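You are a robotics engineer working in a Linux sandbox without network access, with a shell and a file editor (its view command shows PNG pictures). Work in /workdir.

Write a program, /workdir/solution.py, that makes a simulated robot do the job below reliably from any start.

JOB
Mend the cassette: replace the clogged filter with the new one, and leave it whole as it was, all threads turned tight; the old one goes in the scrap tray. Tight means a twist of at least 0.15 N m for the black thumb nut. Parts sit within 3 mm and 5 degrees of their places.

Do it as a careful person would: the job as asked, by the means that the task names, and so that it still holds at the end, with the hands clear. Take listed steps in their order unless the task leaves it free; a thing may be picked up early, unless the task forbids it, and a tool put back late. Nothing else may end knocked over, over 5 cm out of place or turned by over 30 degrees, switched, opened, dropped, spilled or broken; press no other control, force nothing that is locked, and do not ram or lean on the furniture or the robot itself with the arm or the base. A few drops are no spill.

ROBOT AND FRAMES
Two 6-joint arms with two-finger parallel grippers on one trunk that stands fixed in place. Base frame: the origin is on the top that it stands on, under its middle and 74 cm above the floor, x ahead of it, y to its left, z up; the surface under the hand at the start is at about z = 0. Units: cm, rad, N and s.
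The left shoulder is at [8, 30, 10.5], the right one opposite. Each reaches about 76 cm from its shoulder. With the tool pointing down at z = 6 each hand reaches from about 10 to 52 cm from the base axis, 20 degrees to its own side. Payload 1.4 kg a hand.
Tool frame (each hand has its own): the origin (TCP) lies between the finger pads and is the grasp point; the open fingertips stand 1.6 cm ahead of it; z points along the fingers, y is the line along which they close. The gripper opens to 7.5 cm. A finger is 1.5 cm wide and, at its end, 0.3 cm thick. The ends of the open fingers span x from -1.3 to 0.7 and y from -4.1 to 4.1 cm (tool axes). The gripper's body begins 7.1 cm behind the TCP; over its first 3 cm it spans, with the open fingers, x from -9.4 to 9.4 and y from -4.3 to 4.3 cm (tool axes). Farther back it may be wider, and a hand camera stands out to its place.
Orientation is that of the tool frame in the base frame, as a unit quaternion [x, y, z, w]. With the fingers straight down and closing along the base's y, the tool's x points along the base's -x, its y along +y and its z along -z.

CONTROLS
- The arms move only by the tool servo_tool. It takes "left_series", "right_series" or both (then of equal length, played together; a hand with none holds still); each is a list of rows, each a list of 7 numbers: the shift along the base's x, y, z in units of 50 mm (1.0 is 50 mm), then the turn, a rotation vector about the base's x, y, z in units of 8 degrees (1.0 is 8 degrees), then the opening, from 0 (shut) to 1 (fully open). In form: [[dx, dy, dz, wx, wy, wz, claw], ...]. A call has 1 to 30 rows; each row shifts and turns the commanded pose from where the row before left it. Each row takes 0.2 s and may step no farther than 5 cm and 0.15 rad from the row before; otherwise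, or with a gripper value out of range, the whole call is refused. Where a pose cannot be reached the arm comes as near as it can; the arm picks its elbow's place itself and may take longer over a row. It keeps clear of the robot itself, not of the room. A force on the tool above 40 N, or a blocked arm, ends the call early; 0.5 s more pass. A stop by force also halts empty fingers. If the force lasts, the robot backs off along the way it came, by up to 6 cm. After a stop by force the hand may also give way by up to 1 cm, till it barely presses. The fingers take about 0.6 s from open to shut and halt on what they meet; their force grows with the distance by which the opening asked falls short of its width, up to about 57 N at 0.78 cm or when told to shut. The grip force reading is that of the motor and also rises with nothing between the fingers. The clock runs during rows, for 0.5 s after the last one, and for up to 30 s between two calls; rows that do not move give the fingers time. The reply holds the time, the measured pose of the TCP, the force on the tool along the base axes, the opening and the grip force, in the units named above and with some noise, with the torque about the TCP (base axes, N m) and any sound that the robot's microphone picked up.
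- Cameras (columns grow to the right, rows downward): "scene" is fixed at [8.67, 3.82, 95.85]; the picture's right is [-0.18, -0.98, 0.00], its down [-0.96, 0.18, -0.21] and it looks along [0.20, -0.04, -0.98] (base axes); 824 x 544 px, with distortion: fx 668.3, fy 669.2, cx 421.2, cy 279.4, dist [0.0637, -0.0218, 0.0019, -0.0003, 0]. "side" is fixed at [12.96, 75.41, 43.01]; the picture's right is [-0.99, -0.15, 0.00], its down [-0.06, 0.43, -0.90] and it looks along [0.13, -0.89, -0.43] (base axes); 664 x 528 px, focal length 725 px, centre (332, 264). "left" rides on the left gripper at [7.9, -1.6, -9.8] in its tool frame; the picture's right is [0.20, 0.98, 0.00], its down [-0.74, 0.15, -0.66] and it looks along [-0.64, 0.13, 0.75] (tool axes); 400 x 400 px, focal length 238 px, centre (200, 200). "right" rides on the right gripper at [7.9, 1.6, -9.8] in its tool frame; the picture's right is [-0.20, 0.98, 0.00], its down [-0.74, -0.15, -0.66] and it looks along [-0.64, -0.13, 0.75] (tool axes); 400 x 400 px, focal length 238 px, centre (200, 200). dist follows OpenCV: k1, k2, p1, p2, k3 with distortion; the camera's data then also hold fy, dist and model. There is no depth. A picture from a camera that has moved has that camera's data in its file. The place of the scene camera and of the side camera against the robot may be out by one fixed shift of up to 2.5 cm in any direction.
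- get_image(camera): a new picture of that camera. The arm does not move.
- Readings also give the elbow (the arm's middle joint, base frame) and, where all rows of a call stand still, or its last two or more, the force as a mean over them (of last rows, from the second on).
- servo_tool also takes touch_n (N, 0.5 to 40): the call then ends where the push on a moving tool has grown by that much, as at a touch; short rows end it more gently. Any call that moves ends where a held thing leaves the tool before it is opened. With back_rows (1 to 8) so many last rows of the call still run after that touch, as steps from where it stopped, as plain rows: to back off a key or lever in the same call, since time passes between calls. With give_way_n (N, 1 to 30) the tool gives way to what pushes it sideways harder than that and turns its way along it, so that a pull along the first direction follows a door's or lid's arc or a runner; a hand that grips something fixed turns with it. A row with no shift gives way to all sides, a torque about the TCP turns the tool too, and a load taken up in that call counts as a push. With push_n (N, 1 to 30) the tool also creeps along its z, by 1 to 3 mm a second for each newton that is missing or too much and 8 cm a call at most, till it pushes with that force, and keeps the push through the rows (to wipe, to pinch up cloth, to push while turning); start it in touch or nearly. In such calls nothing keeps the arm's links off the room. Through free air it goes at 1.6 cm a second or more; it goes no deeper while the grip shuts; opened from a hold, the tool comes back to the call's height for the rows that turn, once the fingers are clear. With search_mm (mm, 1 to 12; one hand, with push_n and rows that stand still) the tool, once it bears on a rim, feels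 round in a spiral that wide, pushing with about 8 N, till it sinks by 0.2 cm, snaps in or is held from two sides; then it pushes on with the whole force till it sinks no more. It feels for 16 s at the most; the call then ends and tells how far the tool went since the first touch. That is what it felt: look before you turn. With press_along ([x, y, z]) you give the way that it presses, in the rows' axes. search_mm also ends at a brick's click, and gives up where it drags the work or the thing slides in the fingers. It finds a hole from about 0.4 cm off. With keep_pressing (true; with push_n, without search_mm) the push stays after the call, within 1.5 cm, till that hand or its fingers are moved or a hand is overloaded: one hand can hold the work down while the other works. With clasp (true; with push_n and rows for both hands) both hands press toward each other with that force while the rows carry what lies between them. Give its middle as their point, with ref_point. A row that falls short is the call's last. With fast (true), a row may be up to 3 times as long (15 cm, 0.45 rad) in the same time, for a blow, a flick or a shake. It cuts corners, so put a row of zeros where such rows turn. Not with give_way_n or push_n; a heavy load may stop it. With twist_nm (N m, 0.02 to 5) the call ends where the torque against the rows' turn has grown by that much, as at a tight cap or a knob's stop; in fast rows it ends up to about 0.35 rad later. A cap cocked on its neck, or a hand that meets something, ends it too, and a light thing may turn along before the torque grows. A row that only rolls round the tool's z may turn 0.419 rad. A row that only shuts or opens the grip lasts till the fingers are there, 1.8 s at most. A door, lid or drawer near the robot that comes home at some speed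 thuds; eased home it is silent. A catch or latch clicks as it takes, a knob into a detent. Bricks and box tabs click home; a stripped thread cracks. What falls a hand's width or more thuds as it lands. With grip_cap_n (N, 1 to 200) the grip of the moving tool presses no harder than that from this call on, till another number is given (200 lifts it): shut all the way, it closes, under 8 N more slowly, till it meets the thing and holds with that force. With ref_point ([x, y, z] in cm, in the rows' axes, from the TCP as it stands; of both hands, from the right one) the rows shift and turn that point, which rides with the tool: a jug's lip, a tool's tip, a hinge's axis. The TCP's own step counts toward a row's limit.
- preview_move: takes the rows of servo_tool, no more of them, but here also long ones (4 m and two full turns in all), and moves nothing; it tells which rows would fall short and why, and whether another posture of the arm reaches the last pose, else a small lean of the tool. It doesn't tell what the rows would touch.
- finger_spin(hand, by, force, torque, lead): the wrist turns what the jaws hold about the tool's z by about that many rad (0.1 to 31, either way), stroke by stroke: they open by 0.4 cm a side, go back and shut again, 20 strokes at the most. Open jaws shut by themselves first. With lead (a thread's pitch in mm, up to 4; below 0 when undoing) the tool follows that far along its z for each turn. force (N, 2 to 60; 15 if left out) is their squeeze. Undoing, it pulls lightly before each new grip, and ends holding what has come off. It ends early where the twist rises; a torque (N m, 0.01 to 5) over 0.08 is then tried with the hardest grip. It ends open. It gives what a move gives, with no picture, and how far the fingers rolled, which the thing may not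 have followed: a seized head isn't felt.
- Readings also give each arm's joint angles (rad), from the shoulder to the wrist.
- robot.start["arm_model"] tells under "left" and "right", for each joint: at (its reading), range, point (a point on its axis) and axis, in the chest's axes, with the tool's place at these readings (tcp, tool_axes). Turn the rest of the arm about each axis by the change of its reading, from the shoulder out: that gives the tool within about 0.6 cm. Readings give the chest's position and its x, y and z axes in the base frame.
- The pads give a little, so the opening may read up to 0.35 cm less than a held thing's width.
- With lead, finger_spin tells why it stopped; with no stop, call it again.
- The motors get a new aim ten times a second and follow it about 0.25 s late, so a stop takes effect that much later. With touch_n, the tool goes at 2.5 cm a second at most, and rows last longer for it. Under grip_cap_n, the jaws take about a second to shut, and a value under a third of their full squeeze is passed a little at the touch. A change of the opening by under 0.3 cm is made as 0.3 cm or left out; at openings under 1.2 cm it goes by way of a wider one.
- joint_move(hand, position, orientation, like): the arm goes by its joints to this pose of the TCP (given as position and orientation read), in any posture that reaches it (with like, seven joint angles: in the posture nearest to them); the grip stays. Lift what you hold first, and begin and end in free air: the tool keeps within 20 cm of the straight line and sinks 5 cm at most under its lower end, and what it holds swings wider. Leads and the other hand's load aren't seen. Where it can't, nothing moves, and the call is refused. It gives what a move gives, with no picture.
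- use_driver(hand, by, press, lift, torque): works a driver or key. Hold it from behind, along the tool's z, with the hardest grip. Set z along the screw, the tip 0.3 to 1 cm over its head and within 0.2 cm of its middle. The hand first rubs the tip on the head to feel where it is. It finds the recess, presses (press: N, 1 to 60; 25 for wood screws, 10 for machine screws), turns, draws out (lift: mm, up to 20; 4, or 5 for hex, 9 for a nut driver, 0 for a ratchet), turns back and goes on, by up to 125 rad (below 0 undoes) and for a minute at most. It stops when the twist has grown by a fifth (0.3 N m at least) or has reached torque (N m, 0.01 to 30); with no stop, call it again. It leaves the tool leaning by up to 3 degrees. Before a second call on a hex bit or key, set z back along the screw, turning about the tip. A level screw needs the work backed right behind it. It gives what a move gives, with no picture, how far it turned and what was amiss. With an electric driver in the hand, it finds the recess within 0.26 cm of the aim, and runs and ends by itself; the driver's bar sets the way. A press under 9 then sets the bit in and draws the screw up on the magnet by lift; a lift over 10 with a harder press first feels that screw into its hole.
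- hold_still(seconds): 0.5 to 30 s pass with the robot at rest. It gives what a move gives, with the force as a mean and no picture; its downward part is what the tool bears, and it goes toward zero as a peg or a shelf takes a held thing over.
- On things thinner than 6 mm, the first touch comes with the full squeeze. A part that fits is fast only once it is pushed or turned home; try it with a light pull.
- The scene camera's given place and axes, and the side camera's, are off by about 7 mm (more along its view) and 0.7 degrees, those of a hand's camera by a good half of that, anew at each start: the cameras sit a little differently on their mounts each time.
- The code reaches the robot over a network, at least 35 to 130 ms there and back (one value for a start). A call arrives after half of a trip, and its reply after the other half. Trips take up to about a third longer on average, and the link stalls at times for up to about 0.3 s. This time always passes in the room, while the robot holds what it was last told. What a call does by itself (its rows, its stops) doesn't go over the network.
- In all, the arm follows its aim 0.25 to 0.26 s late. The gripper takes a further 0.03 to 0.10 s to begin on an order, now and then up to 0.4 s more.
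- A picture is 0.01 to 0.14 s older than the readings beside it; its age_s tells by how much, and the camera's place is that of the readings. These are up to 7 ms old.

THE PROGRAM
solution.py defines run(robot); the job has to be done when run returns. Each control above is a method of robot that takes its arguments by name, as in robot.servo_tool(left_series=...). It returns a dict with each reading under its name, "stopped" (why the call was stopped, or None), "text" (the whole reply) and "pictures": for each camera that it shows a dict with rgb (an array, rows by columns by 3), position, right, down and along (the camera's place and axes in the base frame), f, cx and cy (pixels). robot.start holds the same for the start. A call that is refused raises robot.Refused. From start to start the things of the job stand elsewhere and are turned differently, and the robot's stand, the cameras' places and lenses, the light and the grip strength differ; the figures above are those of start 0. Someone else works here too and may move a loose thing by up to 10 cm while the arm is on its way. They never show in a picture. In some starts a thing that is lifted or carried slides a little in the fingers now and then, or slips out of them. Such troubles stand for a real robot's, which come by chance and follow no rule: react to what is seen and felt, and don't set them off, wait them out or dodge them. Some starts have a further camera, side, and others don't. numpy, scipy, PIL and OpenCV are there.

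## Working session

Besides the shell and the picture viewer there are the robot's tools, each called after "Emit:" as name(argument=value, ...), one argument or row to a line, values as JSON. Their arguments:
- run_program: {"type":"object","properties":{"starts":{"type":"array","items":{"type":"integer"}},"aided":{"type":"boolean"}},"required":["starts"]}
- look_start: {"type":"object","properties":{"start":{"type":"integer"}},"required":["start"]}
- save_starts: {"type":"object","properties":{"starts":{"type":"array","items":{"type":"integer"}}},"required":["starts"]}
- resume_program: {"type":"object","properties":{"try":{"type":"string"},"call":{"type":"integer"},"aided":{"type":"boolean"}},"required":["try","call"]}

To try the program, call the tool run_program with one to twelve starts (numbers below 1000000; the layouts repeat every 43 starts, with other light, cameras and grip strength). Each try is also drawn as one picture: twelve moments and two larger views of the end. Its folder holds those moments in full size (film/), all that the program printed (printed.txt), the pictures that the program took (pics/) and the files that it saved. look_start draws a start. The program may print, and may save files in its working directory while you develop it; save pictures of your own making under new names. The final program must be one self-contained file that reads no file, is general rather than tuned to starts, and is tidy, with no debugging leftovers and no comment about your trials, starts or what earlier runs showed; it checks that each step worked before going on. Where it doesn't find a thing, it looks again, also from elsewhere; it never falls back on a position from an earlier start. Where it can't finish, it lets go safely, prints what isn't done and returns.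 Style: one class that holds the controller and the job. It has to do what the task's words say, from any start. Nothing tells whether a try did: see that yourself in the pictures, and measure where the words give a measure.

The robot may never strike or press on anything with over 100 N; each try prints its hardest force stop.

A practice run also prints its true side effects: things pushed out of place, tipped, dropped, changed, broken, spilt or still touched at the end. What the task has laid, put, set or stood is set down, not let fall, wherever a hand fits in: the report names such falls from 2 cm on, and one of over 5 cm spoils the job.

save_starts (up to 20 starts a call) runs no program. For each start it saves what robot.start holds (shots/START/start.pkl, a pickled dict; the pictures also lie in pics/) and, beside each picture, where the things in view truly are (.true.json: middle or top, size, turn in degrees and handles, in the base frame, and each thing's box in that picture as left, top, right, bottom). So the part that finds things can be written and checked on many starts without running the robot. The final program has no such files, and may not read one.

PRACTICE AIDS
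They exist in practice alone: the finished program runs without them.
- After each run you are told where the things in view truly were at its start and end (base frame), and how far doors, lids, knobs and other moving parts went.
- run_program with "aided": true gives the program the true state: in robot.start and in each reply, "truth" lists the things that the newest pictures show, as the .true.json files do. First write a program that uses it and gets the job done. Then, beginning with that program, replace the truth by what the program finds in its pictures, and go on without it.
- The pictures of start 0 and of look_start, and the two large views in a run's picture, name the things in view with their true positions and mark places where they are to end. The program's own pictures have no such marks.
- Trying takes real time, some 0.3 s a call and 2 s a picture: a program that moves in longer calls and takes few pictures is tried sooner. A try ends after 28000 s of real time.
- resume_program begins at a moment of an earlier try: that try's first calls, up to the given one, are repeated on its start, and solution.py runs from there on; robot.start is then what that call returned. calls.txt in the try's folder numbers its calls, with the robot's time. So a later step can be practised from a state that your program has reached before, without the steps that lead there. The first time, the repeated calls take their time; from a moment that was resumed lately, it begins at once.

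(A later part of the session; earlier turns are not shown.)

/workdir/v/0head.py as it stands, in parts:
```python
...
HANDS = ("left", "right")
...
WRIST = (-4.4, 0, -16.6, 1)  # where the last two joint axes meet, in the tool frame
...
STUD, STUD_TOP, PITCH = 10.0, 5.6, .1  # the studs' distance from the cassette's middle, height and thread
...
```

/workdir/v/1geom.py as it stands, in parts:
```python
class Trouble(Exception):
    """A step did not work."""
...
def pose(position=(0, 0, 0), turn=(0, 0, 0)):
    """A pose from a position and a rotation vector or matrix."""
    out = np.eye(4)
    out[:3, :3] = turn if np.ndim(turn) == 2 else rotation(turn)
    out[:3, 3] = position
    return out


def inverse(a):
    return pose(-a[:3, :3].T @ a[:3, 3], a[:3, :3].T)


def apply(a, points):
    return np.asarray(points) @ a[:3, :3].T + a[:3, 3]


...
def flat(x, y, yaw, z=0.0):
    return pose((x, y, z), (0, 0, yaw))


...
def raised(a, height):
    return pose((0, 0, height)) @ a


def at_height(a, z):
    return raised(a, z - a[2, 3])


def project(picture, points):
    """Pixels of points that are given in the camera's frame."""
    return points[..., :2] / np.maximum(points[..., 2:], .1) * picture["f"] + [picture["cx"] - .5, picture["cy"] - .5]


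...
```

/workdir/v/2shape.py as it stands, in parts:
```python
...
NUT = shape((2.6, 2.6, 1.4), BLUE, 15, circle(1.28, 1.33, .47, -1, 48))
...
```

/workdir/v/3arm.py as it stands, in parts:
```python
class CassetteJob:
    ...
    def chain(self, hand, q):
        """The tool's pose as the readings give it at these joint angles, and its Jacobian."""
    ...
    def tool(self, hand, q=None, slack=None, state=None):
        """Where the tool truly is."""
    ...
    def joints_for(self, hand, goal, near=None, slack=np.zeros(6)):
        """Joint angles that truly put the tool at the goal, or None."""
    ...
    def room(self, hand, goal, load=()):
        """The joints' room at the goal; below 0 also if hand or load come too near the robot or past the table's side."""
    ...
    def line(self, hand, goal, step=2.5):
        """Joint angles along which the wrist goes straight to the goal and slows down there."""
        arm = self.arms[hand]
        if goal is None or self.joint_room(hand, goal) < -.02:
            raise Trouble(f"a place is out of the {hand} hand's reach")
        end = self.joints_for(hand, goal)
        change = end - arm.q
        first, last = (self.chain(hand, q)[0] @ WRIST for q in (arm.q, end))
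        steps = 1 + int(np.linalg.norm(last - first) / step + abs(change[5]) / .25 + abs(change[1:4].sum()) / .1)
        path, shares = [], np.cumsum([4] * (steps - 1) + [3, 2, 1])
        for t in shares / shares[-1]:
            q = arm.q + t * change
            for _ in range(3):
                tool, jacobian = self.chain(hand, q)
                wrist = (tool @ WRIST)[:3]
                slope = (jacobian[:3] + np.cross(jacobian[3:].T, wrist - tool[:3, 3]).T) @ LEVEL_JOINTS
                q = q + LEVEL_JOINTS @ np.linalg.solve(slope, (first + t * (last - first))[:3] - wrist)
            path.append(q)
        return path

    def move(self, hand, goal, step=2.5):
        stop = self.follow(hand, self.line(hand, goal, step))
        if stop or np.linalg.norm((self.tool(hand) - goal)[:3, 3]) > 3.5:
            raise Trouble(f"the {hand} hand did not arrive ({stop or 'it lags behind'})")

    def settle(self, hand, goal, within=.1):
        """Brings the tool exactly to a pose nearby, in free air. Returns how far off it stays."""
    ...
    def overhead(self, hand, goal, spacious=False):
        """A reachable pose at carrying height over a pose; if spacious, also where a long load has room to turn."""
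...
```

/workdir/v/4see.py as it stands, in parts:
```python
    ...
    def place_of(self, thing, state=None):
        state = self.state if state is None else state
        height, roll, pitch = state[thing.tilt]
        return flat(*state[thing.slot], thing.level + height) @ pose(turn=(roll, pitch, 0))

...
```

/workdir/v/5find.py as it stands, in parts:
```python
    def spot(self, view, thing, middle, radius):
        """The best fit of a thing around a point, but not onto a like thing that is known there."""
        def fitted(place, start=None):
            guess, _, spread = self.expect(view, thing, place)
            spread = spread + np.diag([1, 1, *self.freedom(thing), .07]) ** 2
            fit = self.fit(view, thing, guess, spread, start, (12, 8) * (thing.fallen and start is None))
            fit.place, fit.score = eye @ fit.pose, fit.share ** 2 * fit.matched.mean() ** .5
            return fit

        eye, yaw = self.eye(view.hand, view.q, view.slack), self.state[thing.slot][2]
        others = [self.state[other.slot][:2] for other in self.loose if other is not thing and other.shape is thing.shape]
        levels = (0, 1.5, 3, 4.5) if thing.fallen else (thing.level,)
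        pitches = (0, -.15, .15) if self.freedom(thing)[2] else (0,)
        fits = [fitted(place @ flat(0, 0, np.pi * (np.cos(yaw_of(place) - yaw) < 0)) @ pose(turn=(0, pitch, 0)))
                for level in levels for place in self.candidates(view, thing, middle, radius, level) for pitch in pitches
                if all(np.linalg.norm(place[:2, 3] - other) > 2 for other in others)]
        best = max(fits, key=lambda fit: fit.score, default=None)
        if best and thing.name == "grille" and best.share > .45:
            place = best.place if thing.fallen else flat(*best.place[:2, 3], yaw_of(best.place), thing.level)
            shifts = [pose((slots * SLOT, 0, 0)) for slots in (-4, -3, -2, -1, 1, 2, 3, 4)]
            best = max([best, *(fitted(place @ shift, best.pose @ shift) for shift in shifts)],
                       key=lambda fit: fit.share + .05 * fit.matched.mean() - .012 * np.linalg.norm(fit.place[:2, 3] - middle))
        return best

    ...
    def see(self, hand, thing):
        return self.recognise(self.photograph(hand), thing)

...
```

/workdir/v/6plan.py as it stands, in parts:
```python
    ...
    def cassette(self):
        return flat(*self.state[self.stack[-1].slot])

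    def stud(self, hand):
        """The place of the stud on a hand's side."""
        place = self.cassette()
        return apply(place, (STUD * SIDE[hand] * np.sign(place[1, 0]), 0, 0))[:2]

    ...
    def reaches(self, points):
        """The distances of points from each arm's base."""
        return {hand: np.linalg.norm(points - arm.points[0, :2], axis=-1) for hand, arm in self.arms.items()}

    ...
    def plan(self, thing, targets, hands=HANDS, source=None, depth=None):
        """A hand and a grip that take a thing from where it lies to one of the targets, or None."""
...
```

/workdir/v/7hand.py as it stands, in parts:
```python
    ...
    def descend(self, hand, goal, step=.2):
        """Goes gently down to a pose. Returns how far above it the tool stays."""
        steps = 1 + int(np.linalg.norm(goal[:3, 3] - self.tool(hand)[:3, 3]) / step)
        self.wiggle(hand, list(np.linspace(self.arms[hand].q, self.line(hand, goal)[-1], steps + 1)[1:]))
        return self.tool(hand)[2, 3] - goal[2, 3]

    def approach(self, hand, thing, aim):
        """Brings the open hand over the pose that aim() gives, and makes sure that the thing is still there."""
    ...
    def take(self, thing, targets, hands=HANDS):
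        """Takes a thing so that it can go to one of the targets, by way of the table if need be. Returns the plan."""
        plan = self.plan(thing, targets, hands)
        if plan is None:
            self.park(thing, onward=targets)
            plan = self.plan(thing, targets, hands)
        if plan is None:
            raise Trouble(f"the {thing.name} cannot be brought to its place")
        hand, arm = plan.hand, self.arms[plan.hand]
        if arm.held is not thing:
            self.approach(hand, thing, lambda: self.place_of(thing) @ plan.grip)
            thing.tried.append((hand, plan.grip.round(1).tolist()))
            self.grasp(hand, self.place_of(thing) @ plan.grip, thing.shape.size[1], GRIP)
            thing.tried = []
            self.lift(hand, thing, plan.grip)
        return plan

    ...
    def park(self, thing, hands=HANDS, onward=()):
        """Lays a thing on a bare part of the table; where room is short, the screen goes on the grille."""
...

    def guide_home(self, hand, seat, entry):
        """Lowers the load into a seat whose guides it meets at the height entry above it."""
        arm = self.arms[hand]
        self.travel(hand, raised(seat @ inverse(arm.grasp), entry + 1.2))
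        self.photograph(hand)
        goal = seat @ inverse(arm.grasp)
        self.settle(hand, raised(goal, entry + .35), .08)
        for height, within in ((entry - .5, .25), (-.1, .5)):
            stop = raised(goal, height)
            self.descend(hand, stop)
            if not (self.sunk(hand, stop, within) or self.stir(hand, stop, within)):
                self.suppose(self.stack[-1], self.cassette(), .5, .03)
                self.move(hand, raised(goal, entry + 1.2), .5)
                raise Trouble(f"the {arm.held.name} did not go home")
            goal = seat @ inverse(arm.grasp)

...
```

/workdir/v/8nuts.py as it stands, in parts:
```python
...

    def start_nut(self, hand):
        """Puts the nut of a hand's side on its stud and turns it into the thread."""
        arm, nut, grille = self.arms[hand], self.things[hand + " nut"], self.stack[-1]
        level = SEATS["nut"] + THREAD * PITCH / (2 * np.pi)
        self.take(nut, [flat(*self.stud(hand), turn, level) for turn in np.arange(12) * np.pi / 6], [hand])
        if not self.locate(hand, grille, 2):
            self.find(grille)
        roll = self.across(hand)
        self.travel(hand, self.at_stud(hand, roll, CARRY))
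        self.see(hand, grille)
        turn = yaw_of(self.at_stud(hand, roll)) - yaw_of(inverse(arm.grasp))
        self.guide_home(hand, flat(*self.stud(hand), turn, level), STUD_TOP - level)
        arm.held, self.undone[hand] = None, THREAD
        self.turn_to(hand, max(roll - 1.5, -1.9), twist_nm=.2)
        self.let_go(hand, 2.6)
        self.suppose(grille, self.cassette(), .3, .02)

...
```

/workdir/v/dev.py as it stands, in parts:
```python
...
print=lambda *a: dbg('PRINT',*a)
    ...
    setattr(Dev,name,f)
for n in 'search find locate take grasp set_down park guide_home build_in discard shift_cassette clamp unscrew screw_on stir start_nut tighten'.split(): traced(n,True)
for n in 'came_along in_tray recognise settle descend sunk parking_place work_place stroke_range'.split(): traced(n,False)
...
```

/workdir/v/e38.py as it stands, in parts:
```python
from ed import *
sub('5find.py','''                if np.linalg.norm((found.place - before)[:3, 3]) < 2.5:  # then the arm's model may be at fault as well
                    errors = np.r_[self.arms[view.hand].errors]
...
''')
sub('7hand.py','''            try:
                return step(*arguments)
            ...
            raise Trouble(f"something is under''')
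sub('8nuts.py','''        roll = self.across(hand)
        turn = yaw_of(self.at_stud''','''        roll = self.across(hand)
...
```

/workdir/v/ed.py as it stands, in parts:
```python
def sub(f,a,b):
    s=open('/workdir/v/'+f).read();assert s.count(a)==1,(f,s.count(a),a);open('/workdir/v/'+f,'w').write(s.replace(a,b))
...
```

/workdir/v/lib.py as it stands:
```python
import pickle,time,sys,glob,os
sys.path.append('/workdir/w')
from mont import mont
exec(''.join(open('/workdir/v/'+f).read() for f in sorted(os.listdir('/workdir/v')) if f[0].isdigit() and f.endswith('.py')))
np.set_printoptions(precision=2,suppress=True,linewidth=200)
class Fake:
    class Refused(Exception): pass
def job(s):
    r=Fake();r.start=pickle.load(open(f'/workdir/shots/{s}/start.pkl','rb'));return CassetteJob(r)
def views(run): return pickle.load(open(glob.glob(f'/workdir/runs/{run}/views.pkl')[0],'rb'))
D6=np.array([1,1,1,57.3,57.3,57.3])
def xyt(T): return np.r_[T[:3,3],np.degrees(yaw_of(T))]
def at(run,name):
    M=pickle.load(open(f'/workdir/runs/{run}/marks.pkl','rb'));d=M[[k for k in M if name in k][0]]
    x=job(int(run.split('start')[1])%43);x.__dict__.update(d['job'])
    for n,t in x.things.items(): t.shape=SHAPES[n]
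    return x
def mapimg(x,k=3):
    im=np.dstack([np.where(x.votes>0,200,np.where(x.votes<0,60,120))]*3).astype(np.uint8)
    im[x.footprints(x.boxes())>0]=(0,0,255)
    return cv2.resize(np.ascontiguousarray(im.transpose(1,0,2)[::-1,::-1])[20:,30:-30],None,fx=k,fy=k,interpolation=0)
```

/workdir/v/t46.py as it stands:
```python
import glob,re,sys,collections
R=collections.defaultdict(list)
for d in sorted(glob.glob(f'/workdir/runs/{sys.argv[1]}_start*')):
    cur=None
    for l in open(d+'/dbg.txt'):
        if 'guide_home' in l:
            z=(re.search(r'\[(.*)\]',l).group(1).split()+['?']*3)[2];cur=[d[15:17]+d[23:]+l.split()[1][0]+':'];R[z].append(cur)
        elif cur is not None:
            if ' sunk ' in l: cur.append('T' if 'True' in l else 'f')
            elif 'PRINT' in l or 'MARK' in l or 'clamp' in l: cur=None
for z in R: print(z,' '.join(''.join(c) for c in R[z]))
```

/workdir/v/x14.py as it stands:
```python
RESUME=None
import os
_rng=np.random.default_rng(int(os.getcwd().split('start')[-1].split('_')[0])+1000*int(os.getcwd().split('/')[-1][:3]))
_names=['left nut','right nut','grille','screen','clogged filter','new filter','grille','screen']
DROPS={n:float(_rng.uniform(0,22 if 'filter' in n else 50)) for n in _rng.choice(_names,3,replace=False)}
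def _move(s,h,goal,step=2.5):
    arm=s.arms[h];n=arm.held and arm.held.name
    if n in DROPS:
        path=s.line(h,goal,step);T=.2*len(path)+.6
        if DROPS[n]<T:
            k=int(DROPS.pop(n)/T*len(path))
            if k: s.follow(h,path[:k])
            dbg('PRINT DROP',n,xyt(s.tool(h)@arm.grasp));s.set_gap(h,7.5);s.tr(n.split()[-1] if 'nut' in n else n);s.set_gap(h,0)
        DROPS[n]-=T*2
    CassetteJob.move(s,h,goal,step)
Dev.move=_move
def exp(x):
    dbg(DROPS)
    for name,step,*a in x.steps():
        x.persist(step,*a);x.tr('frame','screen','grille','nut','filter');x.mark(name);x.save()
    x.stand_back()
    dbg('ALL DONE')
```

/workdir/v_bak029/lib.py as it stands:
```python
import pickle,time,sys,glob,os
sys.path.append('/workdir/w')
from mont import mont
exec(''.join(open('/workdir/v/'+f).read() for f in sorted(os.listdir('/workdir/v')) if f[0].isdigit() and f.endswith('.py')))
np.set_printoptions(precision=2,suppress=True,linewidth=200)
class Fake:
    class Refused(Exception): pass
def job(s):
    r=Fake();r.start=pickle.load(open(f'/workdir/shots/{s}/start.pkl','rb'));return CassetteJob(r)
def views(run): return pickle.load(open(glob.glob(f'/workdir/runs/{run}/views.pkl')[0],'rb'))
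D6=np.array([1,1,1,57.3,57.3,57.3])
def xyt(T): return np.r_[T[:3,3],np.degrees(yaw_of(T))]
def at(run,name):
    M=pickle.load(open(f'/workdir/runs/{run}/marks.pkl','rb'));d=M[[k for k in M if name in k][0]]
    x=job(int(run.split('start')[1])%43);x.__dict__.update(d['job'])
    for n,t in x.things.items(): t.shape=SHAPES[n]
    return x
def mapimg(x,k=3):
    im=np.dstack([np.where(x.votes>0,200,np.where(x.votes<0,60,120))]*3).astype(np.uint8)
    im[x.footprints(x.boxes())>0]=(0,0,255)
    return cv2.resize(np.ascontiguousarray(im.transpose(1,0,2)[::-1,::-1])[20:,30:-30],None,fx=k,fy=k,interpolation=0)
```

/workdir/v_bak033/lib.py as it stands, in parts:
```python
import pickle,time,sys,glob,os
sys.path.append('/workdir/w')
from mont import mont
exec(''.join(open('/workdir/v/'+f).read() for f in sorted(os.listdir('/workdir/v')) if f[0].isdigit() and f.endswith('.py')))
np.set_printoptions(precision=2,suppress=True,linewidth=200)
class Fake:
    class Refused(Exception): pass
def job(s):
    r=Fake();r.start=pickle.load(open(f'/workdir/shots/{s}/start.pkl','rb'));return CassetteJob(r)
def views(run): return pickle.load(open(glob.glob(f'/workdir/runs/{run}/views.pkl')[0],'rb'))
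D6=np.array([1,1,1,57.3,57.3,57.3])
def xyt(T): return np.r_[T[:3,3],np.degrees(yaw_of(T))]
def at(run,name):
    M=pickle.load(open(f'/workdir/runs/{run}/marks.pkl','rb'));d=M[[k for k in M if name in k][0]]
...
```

```bash
cd /workdir/v; sed -i "s/if 'guide_home' in l:/if 'guide_home' in l and '@' in l and '[' in l:/" t46.py; python3 t46.py '03[236]'
```

```text
1.1 3212l:TT 322l:Tffff 322l:fTffff 322l:fTT 3226l:TT 327r:fffTffff 327r:fTT 3316l:TT 3318r:fTT 3319l:fTT 333l:TT 3333l:TT 3337l:TT 335l:fTT 337r:fTT 338l:TT 3610l:ffTffff 3610l: 3610r:TT 3611l:TT 3614l:ffff 3614l: 3614l:Tffff 3614l:Tffff 3614l:Tffff 3614l:fffTffff 3614l:ffff 3615r:TT 3618l:TT 3639r:TT 369l:TT
2.7 3212l:fTT 322l:TT 3226r:TT 327r:ffff 327r:ffff 327r:ffff 327r:ffff 327r:ffff 327r:ffff 327r:ffff 3316r:TT 3318r:fTT 3319r:TT 333r:TT 3333r:TT 3337r:TT 335r:TT 337r:TT 338l:TT 3610r:TT 3611r:fTT 3615r:TT 3618r:TT 3639r:TT 369l:TT
3.5 3212l:TT 322r:TT 3226r:TT 3316l:TT 3318l:TT 3319r:TT 333r:TT 3333r:TT 3337r:TT 335r:TT 337l:TT 338l:TT 3610l:ffTT 3611r:TT 3615l:ffTT 3618l: 3618l:fTT 3639r:TT 369r: 369l:TT
4.92 3212l:TT 3212r:TT 322l:TT 322r:fTT 3226l:fTT 3226r:fffTT 3316l:TT 3316r:TT 3318l:TT 3318r:ffTT 3319l:TT 3319r:TT 333l:TT 333r:TT 3333l:ffff 3333l:ffff 3333l:fffTT 3333r:TT 3337l:TT 3337r:ffff 3337r:ffff 3337r:ffff 3337r:ffTT 335l:TT 335r:TT 337l:ffff 337l:fffTT 338l:ffTT 338r:TT 3610l:TT 3610r:fffTT 3611l:TT 3611r:TT 3615l:TT 3618l:TfffT 3639l:TT 3639r: 369l:TT 369r:TT
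```

```bash
cd /workdir/v; sed -n '/MARK tighten the left/,$p' /workdir/runs/036_start39/dbg.txt | cut -c1-170 | grep -v "grasp [0-9]" | head -50; echo ======; sed -n '/DROP right nut/,$p' /workdir/runs/036_start4/dbg.txt | cut -c1-170 | head -40
```

```text
MARK tighten the left nut call 620 t 1166.70 cpu 34.79 23:54:40
screw_on right @ 620 1166.70
 start_nut right @ 620 1166.70
  take right nut .. .. @ 620 1166.70
      learn 101 shown 1.00 share 1.00 u 0 [-0.07  0.05 -0.   -0.01  0.    0.  ]
   recognise view right nut -> 0.08
   grasp right [  25.93  -23.03    1.55 -159.58] 2.60 20 @ 624 1174.50
    settle right [  25.93  -23.03    3.05 -159.58] 0.20 -> 0.05
    descend right [  25.93  -23.03    1.85 -159.58] 0.40 -> -0.01
    settle right [  25.93  -23.03    1.85 -159.58] 0.15 -> 0.11
    descend right [  25.93  -23.03    1.3  -159.58] -> 0.32
  locate right grille 2 @ 635 1194.00
      learn 103 shown 0.99 share 1.00 u 5 [ 0.12  0.19 -0.02  0.2   0.03 -2.23]
   recognise view grille -> 0.51
      learn 104 shown 0.96 share 0.98 u 3 [ 0.01 -0.06 -0.05  0.15 -0.13 -0.03]
   recognise view grille -> 0.04
     learn 105 shown 0.57 share 1.00 u 11 [ 0.09 -0.16 -0.02 -0.15 -0.04  0.13]
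  recognise view grille -> 0.07
  guide_home right [ 26.1  -11.69   4.92 -39.23] 0.68 @ 642 1213.70
PRINT DROP right nut [ 26.28 -11.57   7.06 -39.54]
    truth [('black', 31.7, 7.8, 5.0, 104.0, 0), ('black', 28.7, -11.2, 5.5, 135.0, 90)]
PRINT Trying again: the right nut slipped out of the right hand.
find right nut @ 648 1221.80
 locate right right nut 2 @ 648 1221.80
  recognise view right nut -> None
  recognise view right nut -> None
  recognise view right nut -> None
  recognise view right nut -> None
 locate left right nut 2 @ 657 1237.90
  recognise view right nut -> None
  recognise view right nut -> None
  recognise view right nut -> None
 search right nut .. @ 664 1256.60
  locate left right nut 2 @ 668 1266.40
      learn 115 shown 1.00 share 0.98 u 1 [-1.09 -0.83  1.5   0.01 -0.01  0.01]
   recognise view right nut -> 2.03
      learn 116 shown 1.00 share 0.96 u 0 [-0.05 -0.    0.16 -0.   -0.01 -0.11]
   recognise view right nut -> 0.17
screw_on right @ 672 1272.90
 start_nut right @ 672 1272.90
  take right nut .. .. @ 672 1272.90
      learn 117 shown 1.00 share 1.00 u 0 [-0.09  0.01 -0.    0.01  0.01  0.07]
   recognise view right nut -> 0.03
   grasp right [ 30.2    7.84   5.91 -39.76] 2.60 20 @ 676 1285.30
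    settle right [ 30.2    7.84   7.41 -39.76] 0.20 -> 0.19
    descend right [ 30.2    7.84   5.91 -39.76] 0.40 -> -0.01
    settle right [ 30.2    7.84   5.91 -39.76] 0.15 -> 0.14
  locate right grille 2 @ 687 1304.00
   recognise view grille -> None
   recognise view grille -> None
======
PRINT DROP right nut [ 28.55 -12.29   6.76 -23.44]
    truth [('black', 27.7, 29.5, 0.7, -178.0, 0), ('black', 35.3, -15.6, 1.2, -105.0, 90)]
PRINT Trying again: the right nut slipped out of the right hand.
find right nut @ 259 510.30
 locate right right nut 2 @ 259 510.30
     learn 45 shown 1.00 share 0.85 u 0 [ 0.11 -0.01 -0.15  0.02  0.03  0.02]
  recognise view right nut -> 7.02
  recognise view right nut -> None
  recognise view right nut -> None
  recognise view right nut -> None
park right nut .. @ 267 523.70
 parking_place grille -> [28.   21.    0.   -3.26]
 parking_place grille -> [ 16.   -11.     0.   152.74]
 parking_place right nut .. .. 1.20 .. -> [ 35.   -14.     0.   -23.54]
 take right nut .. .. @ 267 523.70
  recognise view right nut -> None
  find right nut right @ 270 526.90
   locate right right nut 2 @ 270 526.90
    recognise view right nut -> None
    recognise view right nut -> None
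    recognise view right nut -> None
    recognise view right nut -> None
   locate left right nut 2 @ 279 544.60
    recognise view right nut -> None
       learn 55 shown 1.00 share 0.96 u 1 [-0.22 -0.04  0.54 -0.02 -0.07 14.19]
    recognise view right nut -> 0.55
    recognise view right nut -> None
    recognise view right nut -> None
  recognise view right nut -> None
  grasp right [  34.95  -14.85    1.92 -129.33] 2.60 20 @ 291 582.90
   settle right [  34.95  -14.85    3.42 -129.33] 0.20 -> 0.15
   descend right [  34.95  -14.85    1.92 -129.33] 0.40 -> -0.00
   settle right [  34.95  -14.85    1.92 -129.33] 0.15 -> 0.15
PRINT Trying again: the right hand did not get its grip.
park right nut .. @ 301 601.20
 parking_place grille -> [28.   21.    0.   -3.26]
 parking_place grille -> [ 16.   -11.     0.   152.74]
 parking_place right nut .. .. 1.20 .. -> [ 35.   -14.     0.    -9.33]
 take right nut .. .. @ 301 601.20
  recognise view right nut -> None
```

```bash
cd /workdir/v; sed -n '/MARK put the clogged/,$p' /workdir/runs/036_start23/dbg.txt | cut -c1-330 | head -12; grep -h '!!' ../runs/03[236]*/dbg.txt | grep -v "torque grew" | grep -i "body\|itself\|other" | cut -c1-260 | head; cat t21.py; cat t15.py
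```

```text
MARK put the clogged filter in the scrap tray call 415 t 815.90 cpu 32.36 23:44:02
build_in new filter @ 415 815.90
 take new filter .. @ 415 815.90
   !! 417 821.80 {'right hand out of reach, approached as far as the arm can': "row 20 (row 20: the arm would meet the robot's body; short by 0.4 cm and 0.052 rad)"}
PRINT Trying again: the right hand did not arrive (it lags behind).
build_in new filter @ 417 821.80
 take new filter .. @ 417 821.80
   !! 419 823.70 {'right hand out of reach, approached as far as the arm can': "row 1 (row 1: the arm would meet the robot's body; short by 0.7 cm and 0.087 rad)"}
PRINT Trying again: the right hand did not arrive (it lags behind).
build_in new filter @ 419 823.70
 take new filter .. @ 419 823.70
   !! 421 825.70 {'right hand out of reach, approached as far as the arm can': "row 1 (row 1: the arm would meet the robot's body; short by 0.7 cm and 0.087 rad)"}
   !! 434 835.80 {'right hand out of reach, approached as far as the arm can': 'row 5 (row 5: the arm would meet the other arm; short by 0.7 cm and 0.017 rad)', 'the right forearm leant on something, up to 5 N': ''}
   !! 468 899.50 {'right hand out of reach, approached as far as the arm can': 'row 3 (row 3: the arm would meet the other arm; short by 0.4 cm and 0.017 rad)', 'the right forearm leant on something, up to 6 N': ''}
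   !! 339 665.50 {'right hand out of reach, approached as far as the arm can': 'row 1 (row 1: the arm would meet the other arm; short by 0.6 cm and 0.017 rad)'}
   !! 340 666.20 {'right hand out of reach, approached as far as the arm can': 'row 1 (row 1: the arm would meet the other arm; short by 1.3 cm and 0.035 rad)'}
   !! 357 694.00 {'right hand out of reach, approached as far as the arm can': 'row 1 (row 1: the arm would meet the other arm; short by 0.6 cm and 0.017 rad)'}
   !! 358 694.80 {'right hand out of reach, approached as far as the arm can': 'row 1 (row 1: the arm would meet the other arm; short by 1.1 cm and 0.035 rad)'}
   !! 359 695.60 {'right hand out of reach, approached as far as the arm can': 'row 1 (row 1: the arm would meet the other arm; short by 1.2 cm and 0.035 rad)'}
   !! 360 696.40 {'right hand out of reach, approached as far as the arm can': 'row 1 (row 1: the arm would meet the other arm; short by 1.2 cm and 0.035 rad)'}
   !! 417 821.80 {'right hand out of reach, approached as far as the arm can': "row 20 (row 20: the arm would meet the robot's body; short by 0.4 cm and 0.052 rad)"}
   !! 419 823.70 {'right hand out of reach, approached as far as the arm can': "row 1 (row 1: the arm would meet the robot's body; short by 0.7 cm and 0.087 rad)"}
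from lib import *
run=sys.argv[1];C=pickle.load(open(f'/workdir/runs/{run}/calls.pkl','rb'));h=sys.argv[4]
for i in range(int(sys.argv[2]),int(sys.argv[3])):
    n,k,o=C[i]
    r=np.array(k.get(h+'_series',[[0]*7]))
    print(i+1,n,len(r),r[:,:3].sum(0)*5,o.get('time_s'),o.get(h+'_position'),o.get(h+'_joint angles'),o.get(h+'_contact_force'))
from t12 import *
import lay
def setup(s):
    x=job(s);T=truth(s);x.votes[:]=0
    x.votes[np.ix_((MAP_Y>(-47 if s!=23 else -75)),(MAP_X<44))]=1;x.arms['right'].bound=47
    if s==19: T['scrap tray']=dict(centre=[23.6,-22.6,1],yaw=-157)
    if s==26: T['scrap tray']=views('029_start26')[-1]['truth']['scrap tray']
    x.arms['left'].bound=56
    if s==23: x.arms['right'].bound=72;T['scrap tray']=dict(centre=[34.5,-57.5,1],yaw=60,size=[10,21.5,2.8])
    X,Y=np.meshgrid(MAP_X,MAP_Y);x.votes[np.hypot(X,Y)<6.5]=0
    for y in(30,-30): x.votes[(abs(X-6)<4)&(abs(Y-y)<10)]=0
    for n,t in T.items():
        if n=='nuts' or n in('carbon pad','dust screen','grille','clogged filter','cassette frame','new filter','scrap tray'): continue
        x.votes[x.footprints([apply(flat(*t['centre'][:2],np.radians(t['yaw'])),corners(t['size']))])>0]=0
    for n,tn in(('grille','grille'),('new filter','new filter'),('tray','scrap tray')):
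        if tn not in T: print('missing',s,tn);continue
        t=T[tn];x.suppose(x.things[n],flat(*t['centre'][:2],np.radians(t['yaw']+(90 if n=='tray' else 0))),.1,.01)
        if n!='grille': x.loose.append(x.things[n])
    return x
def draw(x,im,box,col,th=-1):
    P=cv2.convexHull(np.rint(np.c_[box[:,0]/CELL,(box[:,1]+85)/CELL]).astype('i'))
    cv2.fillConvexPoly(im,P,col) if th<0 else cv2.polylines(im,[P],True,col,th)
def gr(r): return 'NONE' if r is None else '%s%.0f/%.0f'%(r.hand[0],abs(r.grip[0,3]),100*np.arccos(min(1,-r.grip[2,2])))
def one(s):
    t0=time.time();x=setup(s);th=x.things;g=th['grille'];im=np.dstack([(x.votes>0)*90]*3).astype('u1');o=[]
    for b,c in zip(x.boxes(),[(0,255,0),(0,120,255)][:len(x.loose)]+[(150,150,150)]): draw(x,im,b,c)
    try:
        h0=x.state[g.slot].copy();w=x.work_place();d=np.linalg.norm(w[:2]-h0[:2])
        o.append('mv %.0f to %s'%(d,(w*[1,1,57.3]).round())+(' '+gr(x.plan(g,[flat(*w,3.5)],depth=.3)) if d else ''))
        x.state[g.slot]=w;draw(x,im,x.boxes()[-1],(255,255,255));r=[]
        for h in HANDS:
            k=OTHER[h];x.arms[k].q=x.joints_for(k,x.at_stud(k,x.across(k,.5)));x.arms[k].clamping=True
            a=x.across(h);rolls=np.arange(-2.1,2.11,.1);ok=np.array([x.room(h,x.at_stud(h,q))>.05 for q in rolls]+[False]);i=np.abs(rolls-a).argmin();lo=hi=i
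            while ok[lo-1]: lo-=1
            while ok[hi+1]: hi+=1
            r.append('%.1f'%(rolls[hi]-rolls[lo]));x.arms[k].clamping=False
        o.append('str '+'/'.join(r))
        for h in HANDS:
            n=th[h+' nut'];n.level=4.3;x.suppose(n,flat(*x.stud(h),0),.1,.1);p=x.parking_place(n,[h],kept=x.room_for_layers());x.lay(n,p);draw(x,im,x.boxes()[-2],(0,0,255))
        P={}
        for n in('grille','screen'):
            t=th[n];x.state[x.stack[-2].slot]=w;p=x.parking_place(t,least=2.4 if n=='screen' else 1.2)
            if p is None and n=='grille': raise Trouble('NO ROOM')
            if p is None: p=raised(x.place_of(g),.8);o.append('STACK')
            o.append('%s %.1f %s'%(n[0],x.margins([[*p[:2,3],yaw_of(p)]],t.shape.size)[0],gr(x.plan(t,[p]))));x.stack.pop();x.lay(t,p);draw(x,im,x.boxes()[-2],(255,200,0))
        for n,tg in(('clogged filter',[raised(x.place_of(th['tray']),.4)@flat(0,0,a) for a in(0,np.pi)]),('new filter',[flat(*w,1.1)@flat(0,0,a) for a in(0,np.pi)])):
            t=th[n];p=x.plan(t,tg);o.append(n[:3]+' '+(gr(p) if p else 'via %s'%fmt(x.parking_place(t,onward=tg))))
            if n[0]=='c': x.state[x.stack[0].slot]=w;x.stack.pop()
        for n in('screen','grille'): o.append(n[0]+' '+gr(x.plan(th[n],[flat(*w,SEATS[n])])))
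    except Trouble as e: o.append(str(e))
    return '%d %.0fs '%(s,time.time()-t0)+' | '.join(o),im.transpose(1,0,2)[::-1,::-1][15:,70:300 if s==23 else 270].copy()
def fmt(p): return None if p is None else xyt(p)[[0,1,3]].round()
if __name__=='__main__':
    from multiprocessing import Pool
    R=Pool(2).map(one,range(43) if len(sys.argv)<2 else list(map(int,sys.argv[1:])))
    print('\n'.join(r[0] for r in R));mont([r[1] for r in R],'m0.png',7,1,list(range(43)))
```

```bash
cd /workdir/v; python3 t21.py 036_start23 413 420 right; python3 - <<'E'
import sys;sys.path.insert(0,'/workdir/v')
from lib import *
x=at('036_start23','put the clogged');t=x.things['new filter']
p=x.plan(t,[x.cassette()@flat(0,0,a,1.1) for a in(0,np.pi)]);print(p.hand,xyt(p.grip),xyt(x.place_of(t)))
g=x.overhead(p.hand,x.place_of(t)@p.grip);print(xyt(x.tool(p.hand)),xyt(g),x.room(p.hand,g))
h=p.hand
x.arms[h].q=x.joints_for(h,x.overhead(h,x.tool(h)))
for q in x.line(h,g)[::3]:
    T=x.tool(h,q);print(xyt(T),(T@WRIST)[:3],x.reaches((T@WRIST)[:2])[h].round(1),x.reaches(T[:2,3])[h].round(1),round(x.room(h,T),2))
E
```

```text
414 servo_tool 19 [-1.24  3.92  0.48] 815.9 [31.98, -55.44, 9.37] [-0.735, 0.583, 0.0, 1.204, 1.405, 1.588, -0.272] [5.7, -5.8, 2.0]
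415 get_image 1 [0 0 0] None None None None
416 servo_tool 2 [0. 0. 0.] 817.2 [31.96, -55.44, 9.36] [-0.735, 0.583, 0.0, 1.204, 1.405, 1.588, -0.272] [4.5, -4.8, 1.4]
417 servo_tool 30 [-15.48  34.78  -0.77] 821.8 [17.61, -30.25, 9.08] [0.262, -0.497, 0.0, 2.335, 1.333, 1.562, -0.883] [1.0, -1.5, 0.3]
418 servo_tool 2 [0. 0. 0.] 822.9 [17.61, -30.25, 9.07] [0.262, -0.497, 0.0, 2.335, 1.333, 1.562, -0.883] [-0.1, -1.1, 0.4]
419 servo_tool 17 [-3.72 19.1  -0.13] 823.7 [17.6, -30.25, 9.07] [0.262, -0.497, 0.0, 2.335, 1.333, 1.562, -0.883] [0.8, -0.7, 0.7]
420 servo_tool 2 [0. 0. 0.] 824.8 [17.6, -30.25, 9.07] [0.262, -0.497, 0.0, 2.335, 1.333, 1.562, -0.883] [0.8, -1.0, 0.2]
right [ 0.  0.  2. -0.] [ 14.03 -10.55   0.   -33.77]
[ 33.13 -55.92   9.21 152.54] [ 14.03 -10.55   8.8  -33.77] 0.3107538238481562
[ 32.03 -54.37   9.21 155.28] [ 36.04 -56.34  25.79] 40.0 35.7 0.18
[ 29.01 -49.69   9.22 164.79] [ 33.21 -50.97  25.82] 34.4 30.3 0.27
[ 26.1  -45.12   9.23 175.72] [ 30.38 -45.58  25.85] 28.9 25.2 0.31
[  23.36  -40.71    9.23 -171.06] [ 27.56 -40.15  25.87] 23.8 20.4 0.3
[  20.95  -36.47    9.22 -154.05] [ 24.74 -34.67  25.87] 19.3 16.3 0.27
[  19.15  -32.34    9.2  -131.39] [ 21.89 -29.16  25.85] 15.9 13.4 0.22
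[  18.14  -27.79    9.17 -102.67] [ 18.97 -23.6   25.81] 14.5 12.3 -1.0
[ 17.3  -22.21   9.09 -73.16] [ 15.95 -18.05  25.7 ] 15.6 13.7 0.21
[ 15.82 -15.93   8.95 -49.22] [ 12.93 -12.61  25.55] 18.7 17.2 0.27
[ 14.25 -11.13   8.81 -35.36] [10.68 -8.57 25.41] 22.0 20.6 0.31
```

```bash
cd /workdir/v; cat > e41.py <<'E'
from ed import *
sub('3arm.py','''        """Joint angles along which the wrist goes straight to the goal and slows down there."""''','''        """Joint angles along which the wrist goes straight to the goal, but round the arm's base, and slows down there."""''')
sub('3arm.py','''        first, last = (self.chain(hand, q)[0] @ WRIST for q in (arm.q, end))
''','''        first, last = ((self.chain(hand, q)[0] @ WRIST)[:3] - arm.points[0] for q in (arm.q, end))
        nearest = min(22, np.hypot(*first[:2]), np.hypot(*last[:2]))
''')
sub('3arm.py','''            q = arm.q + t * change
''','''            q, aim = arm.q + t * change, first + t * (last - first)
            aim[:2] *= max(1, nearest / np.hypot(*aim[:2]))
''')
sub('3arm.py','''(first + t * (last - first))[:3] - wrist)''','''arm.points[0] + aim - wrist)''')
sub('7hand.py','''            self.approach(hand, thing, lambda: self.place_of(thing) @ plan.grip)
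            thing.tried.append((hand, plan.grip.round(1).tolist()))
''','''            thing.tried.append((hand, plan.grip.round(1).tolist()))
            self.approach(hand, thing, lambda: self.place_of(thing) @ plan.grip)
''')
sub('7hand.py','''                self.move(hand, raised(goal, entry + 1.2), .5)
                raise Trouble(f"the {arm.held.name} did not go home")
''','''                self.move(hand, raised(goal, entry + 1.2), .5)
                self.start_afresh(hand, "did not go home")
''')
sub('7hand.py','''    def guide_home(self''','''    def start_afresh(self, hand, complaint):
        """Puts the load down, so that the next attempt begins with a new grip."""
        thing = self.arms[hand].held
        self.park(thing)
        raise Trouble(f"the {thing.name} {complaint}")

    def guide_home(self''')
sub('5find.py','''other.shape is thing.shape]
''','''other.shape is thing.shape]
        others += [self.stud(hand) for hand in HANDS if thing.shape is NUT and self.undone[hand] is not None]
''')
sub('8nuts.py','''    def start_nut(self''','''    def feel_nut(self, hand, seat):
        """Rests the held nut off centre on the stud's tip. That tells how far along the camera's line of sight it sits."""
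        arm = self.arms[hand]
        touch = at_height(seat, STUD_TOP) @ inverse(arm.grasp) @ pose((0, .5, 0))
        self.move(hand, raised(touch, 1.2))
        self.settle(hand, raised(touch, .8), .12)
        lower = self.descend(hand, raised(touch, -.6)) - .6
        self.move(hand, raised(touch, 1.2))
        if not -.4 < lower < .7:
            self.start_afresh(hand, "sits badly in the hand")
        sight = apply(arm.grasp, (0, 0, .9)) - arm.camera[:3, 3]
        arm.grasp = pose(sight * lower / sight[2]) @ arm.grasp

    def start_nut(self''')
sub('8nuts.py','''        self.guide_home(hand, flat(*self.stud(hand), turn, level), STUD_TOP - level)
''','''        self.feel_nut(hand, flat(*self.stud(hand), turn))
        self.see(hand, grille)
        self.guide_home(hand, flat(*self.stud(hand), turn, level), STUD_TOP - level)
''')
sub('x14.py','if k: s.follow','if k>0: s.follow')
sub('dev.py','stir start_nut','stir feel_nut start_nut')
E
python3 e41.py; ./mk.sh x11.py; python3 - <<'E'
import sys;sys.path.insert(0,'/workdir/v')
from lib import *
x=at('036_start23','put the clogged');t=x.things['new filter']
p=x.plan(t,[x.cassette()@flat(0,0,a,1.1) for a in(0,np.pi)])
g=x.overhead(p.hand,x.place_of(t)@p.grip)
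h=p.hand
x.arms[h].q=x.joints_for(h,x.overhead(h,x.tool(h)))
for q in x.line(h,g)[::2]:
    T=x.tool(h,q);print(xyt(T),(T@WRIST)[:3],x.reaches((T@WRIST)[:2])[h].round(1),x.reaches(T[:2,3])[h].round(1),round(x.room(h,T),2))
V=views('036_start18');im=V[112]['picture']['rgb'];V2=views('036_start4')
ims=[cv2.resize(cv2.convertScaleAbs(im[150:210,190:250,::-1],alpha=2.5),(400,400),interpolation=cv2.INTER_CUBIC)]
for i in (45,46,47,55,56):
    v=V2[i];P=project(v['picture'],apply(inverse(v['eye']),[35.0,-15.0,1.2])).astype(int);print(P)
    ims.append(cv2.resize(cv2.convertScaleAbs(np.pad(v['picture']['rgb'],((50,50),(50,50),(0,0)))[P[1]+10:P[1]+90,P[0]+10:P[0]+90,::-1],alpha=2),(400,400),interpolation=cv2.INTER_CUBIC))
cv2.imwrite('/workdir/v/a.png',np.vstack([np.hstack(ims[:3]),np.hstack(ims[3:])]))
E
```

```text
[ 32.03 -54.37   9.21 155.28] [ 36.04 -56.34  25.79] 40.0 35.7 0.18
[ 30.01 -51.24   9.22 161.49] [ 34.16 -52.76  25.81] 36.2 32.1 0.24
[ 28.03 -48.15   9.23 168.24] [ 32.27 -49.18  25.84] 32.5 28.5 0.29
[ 26.1  -45.12   9.23 175.72] [ 30.38 -45.58  25.85] 28.9 25.2 0.31
[  24.25  -42.16    9.23 -175.8 ] [ 28.5  -41.97  25.87] 25.5 21.9 0.31
[  22.51  -39.27    9.23 -165.9 ] [ 26.62 -38.33  25.88] 22.2 18.9 0.3
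[  23.69  -37.16    9.23 -154.11] [ 27.47 -35.37  25.89] 22.1 19.1 0.3
[  24.9   -34.05    9.23 -139.75] [ 28.09 -31.34  25.89] 22.1 19.3 0.3
[  25.59  -29.71    9.22 -122.4 ] [ 27.79 -26.11  25.86] 22.1 19.6 0.3
[  25.05  -24.44    9.17 -102.66] [ 25.89 -20.24  25.8 ] 22.2 19.9 0.3
[ 23.03 -19.31   9.09 -82.57] [ 22.37 -15.02  25.7 ] 22.2 20.1 0.3
[ 20.13 -15.32   8.99 -64.42] [ 18.17 -11.39  25.59] 22.3 20.4 0.31
[ 17.18 -12.64   8.9  -49.22] [14.29 -9.32 25.49] 22.3 20.7 0.31
[ 14.92 -11.1    8.82 -38.18] [11.47 -8.37 25.42] 22.3 20.9 0.31
[ 14.06 -10.6    8.79 -33.99] [10.44 -8.12 25.4 ] 22.3 21.0 0.31
[214 162]
[191  81]
[191  83]
[175 241]
[175 249]
```

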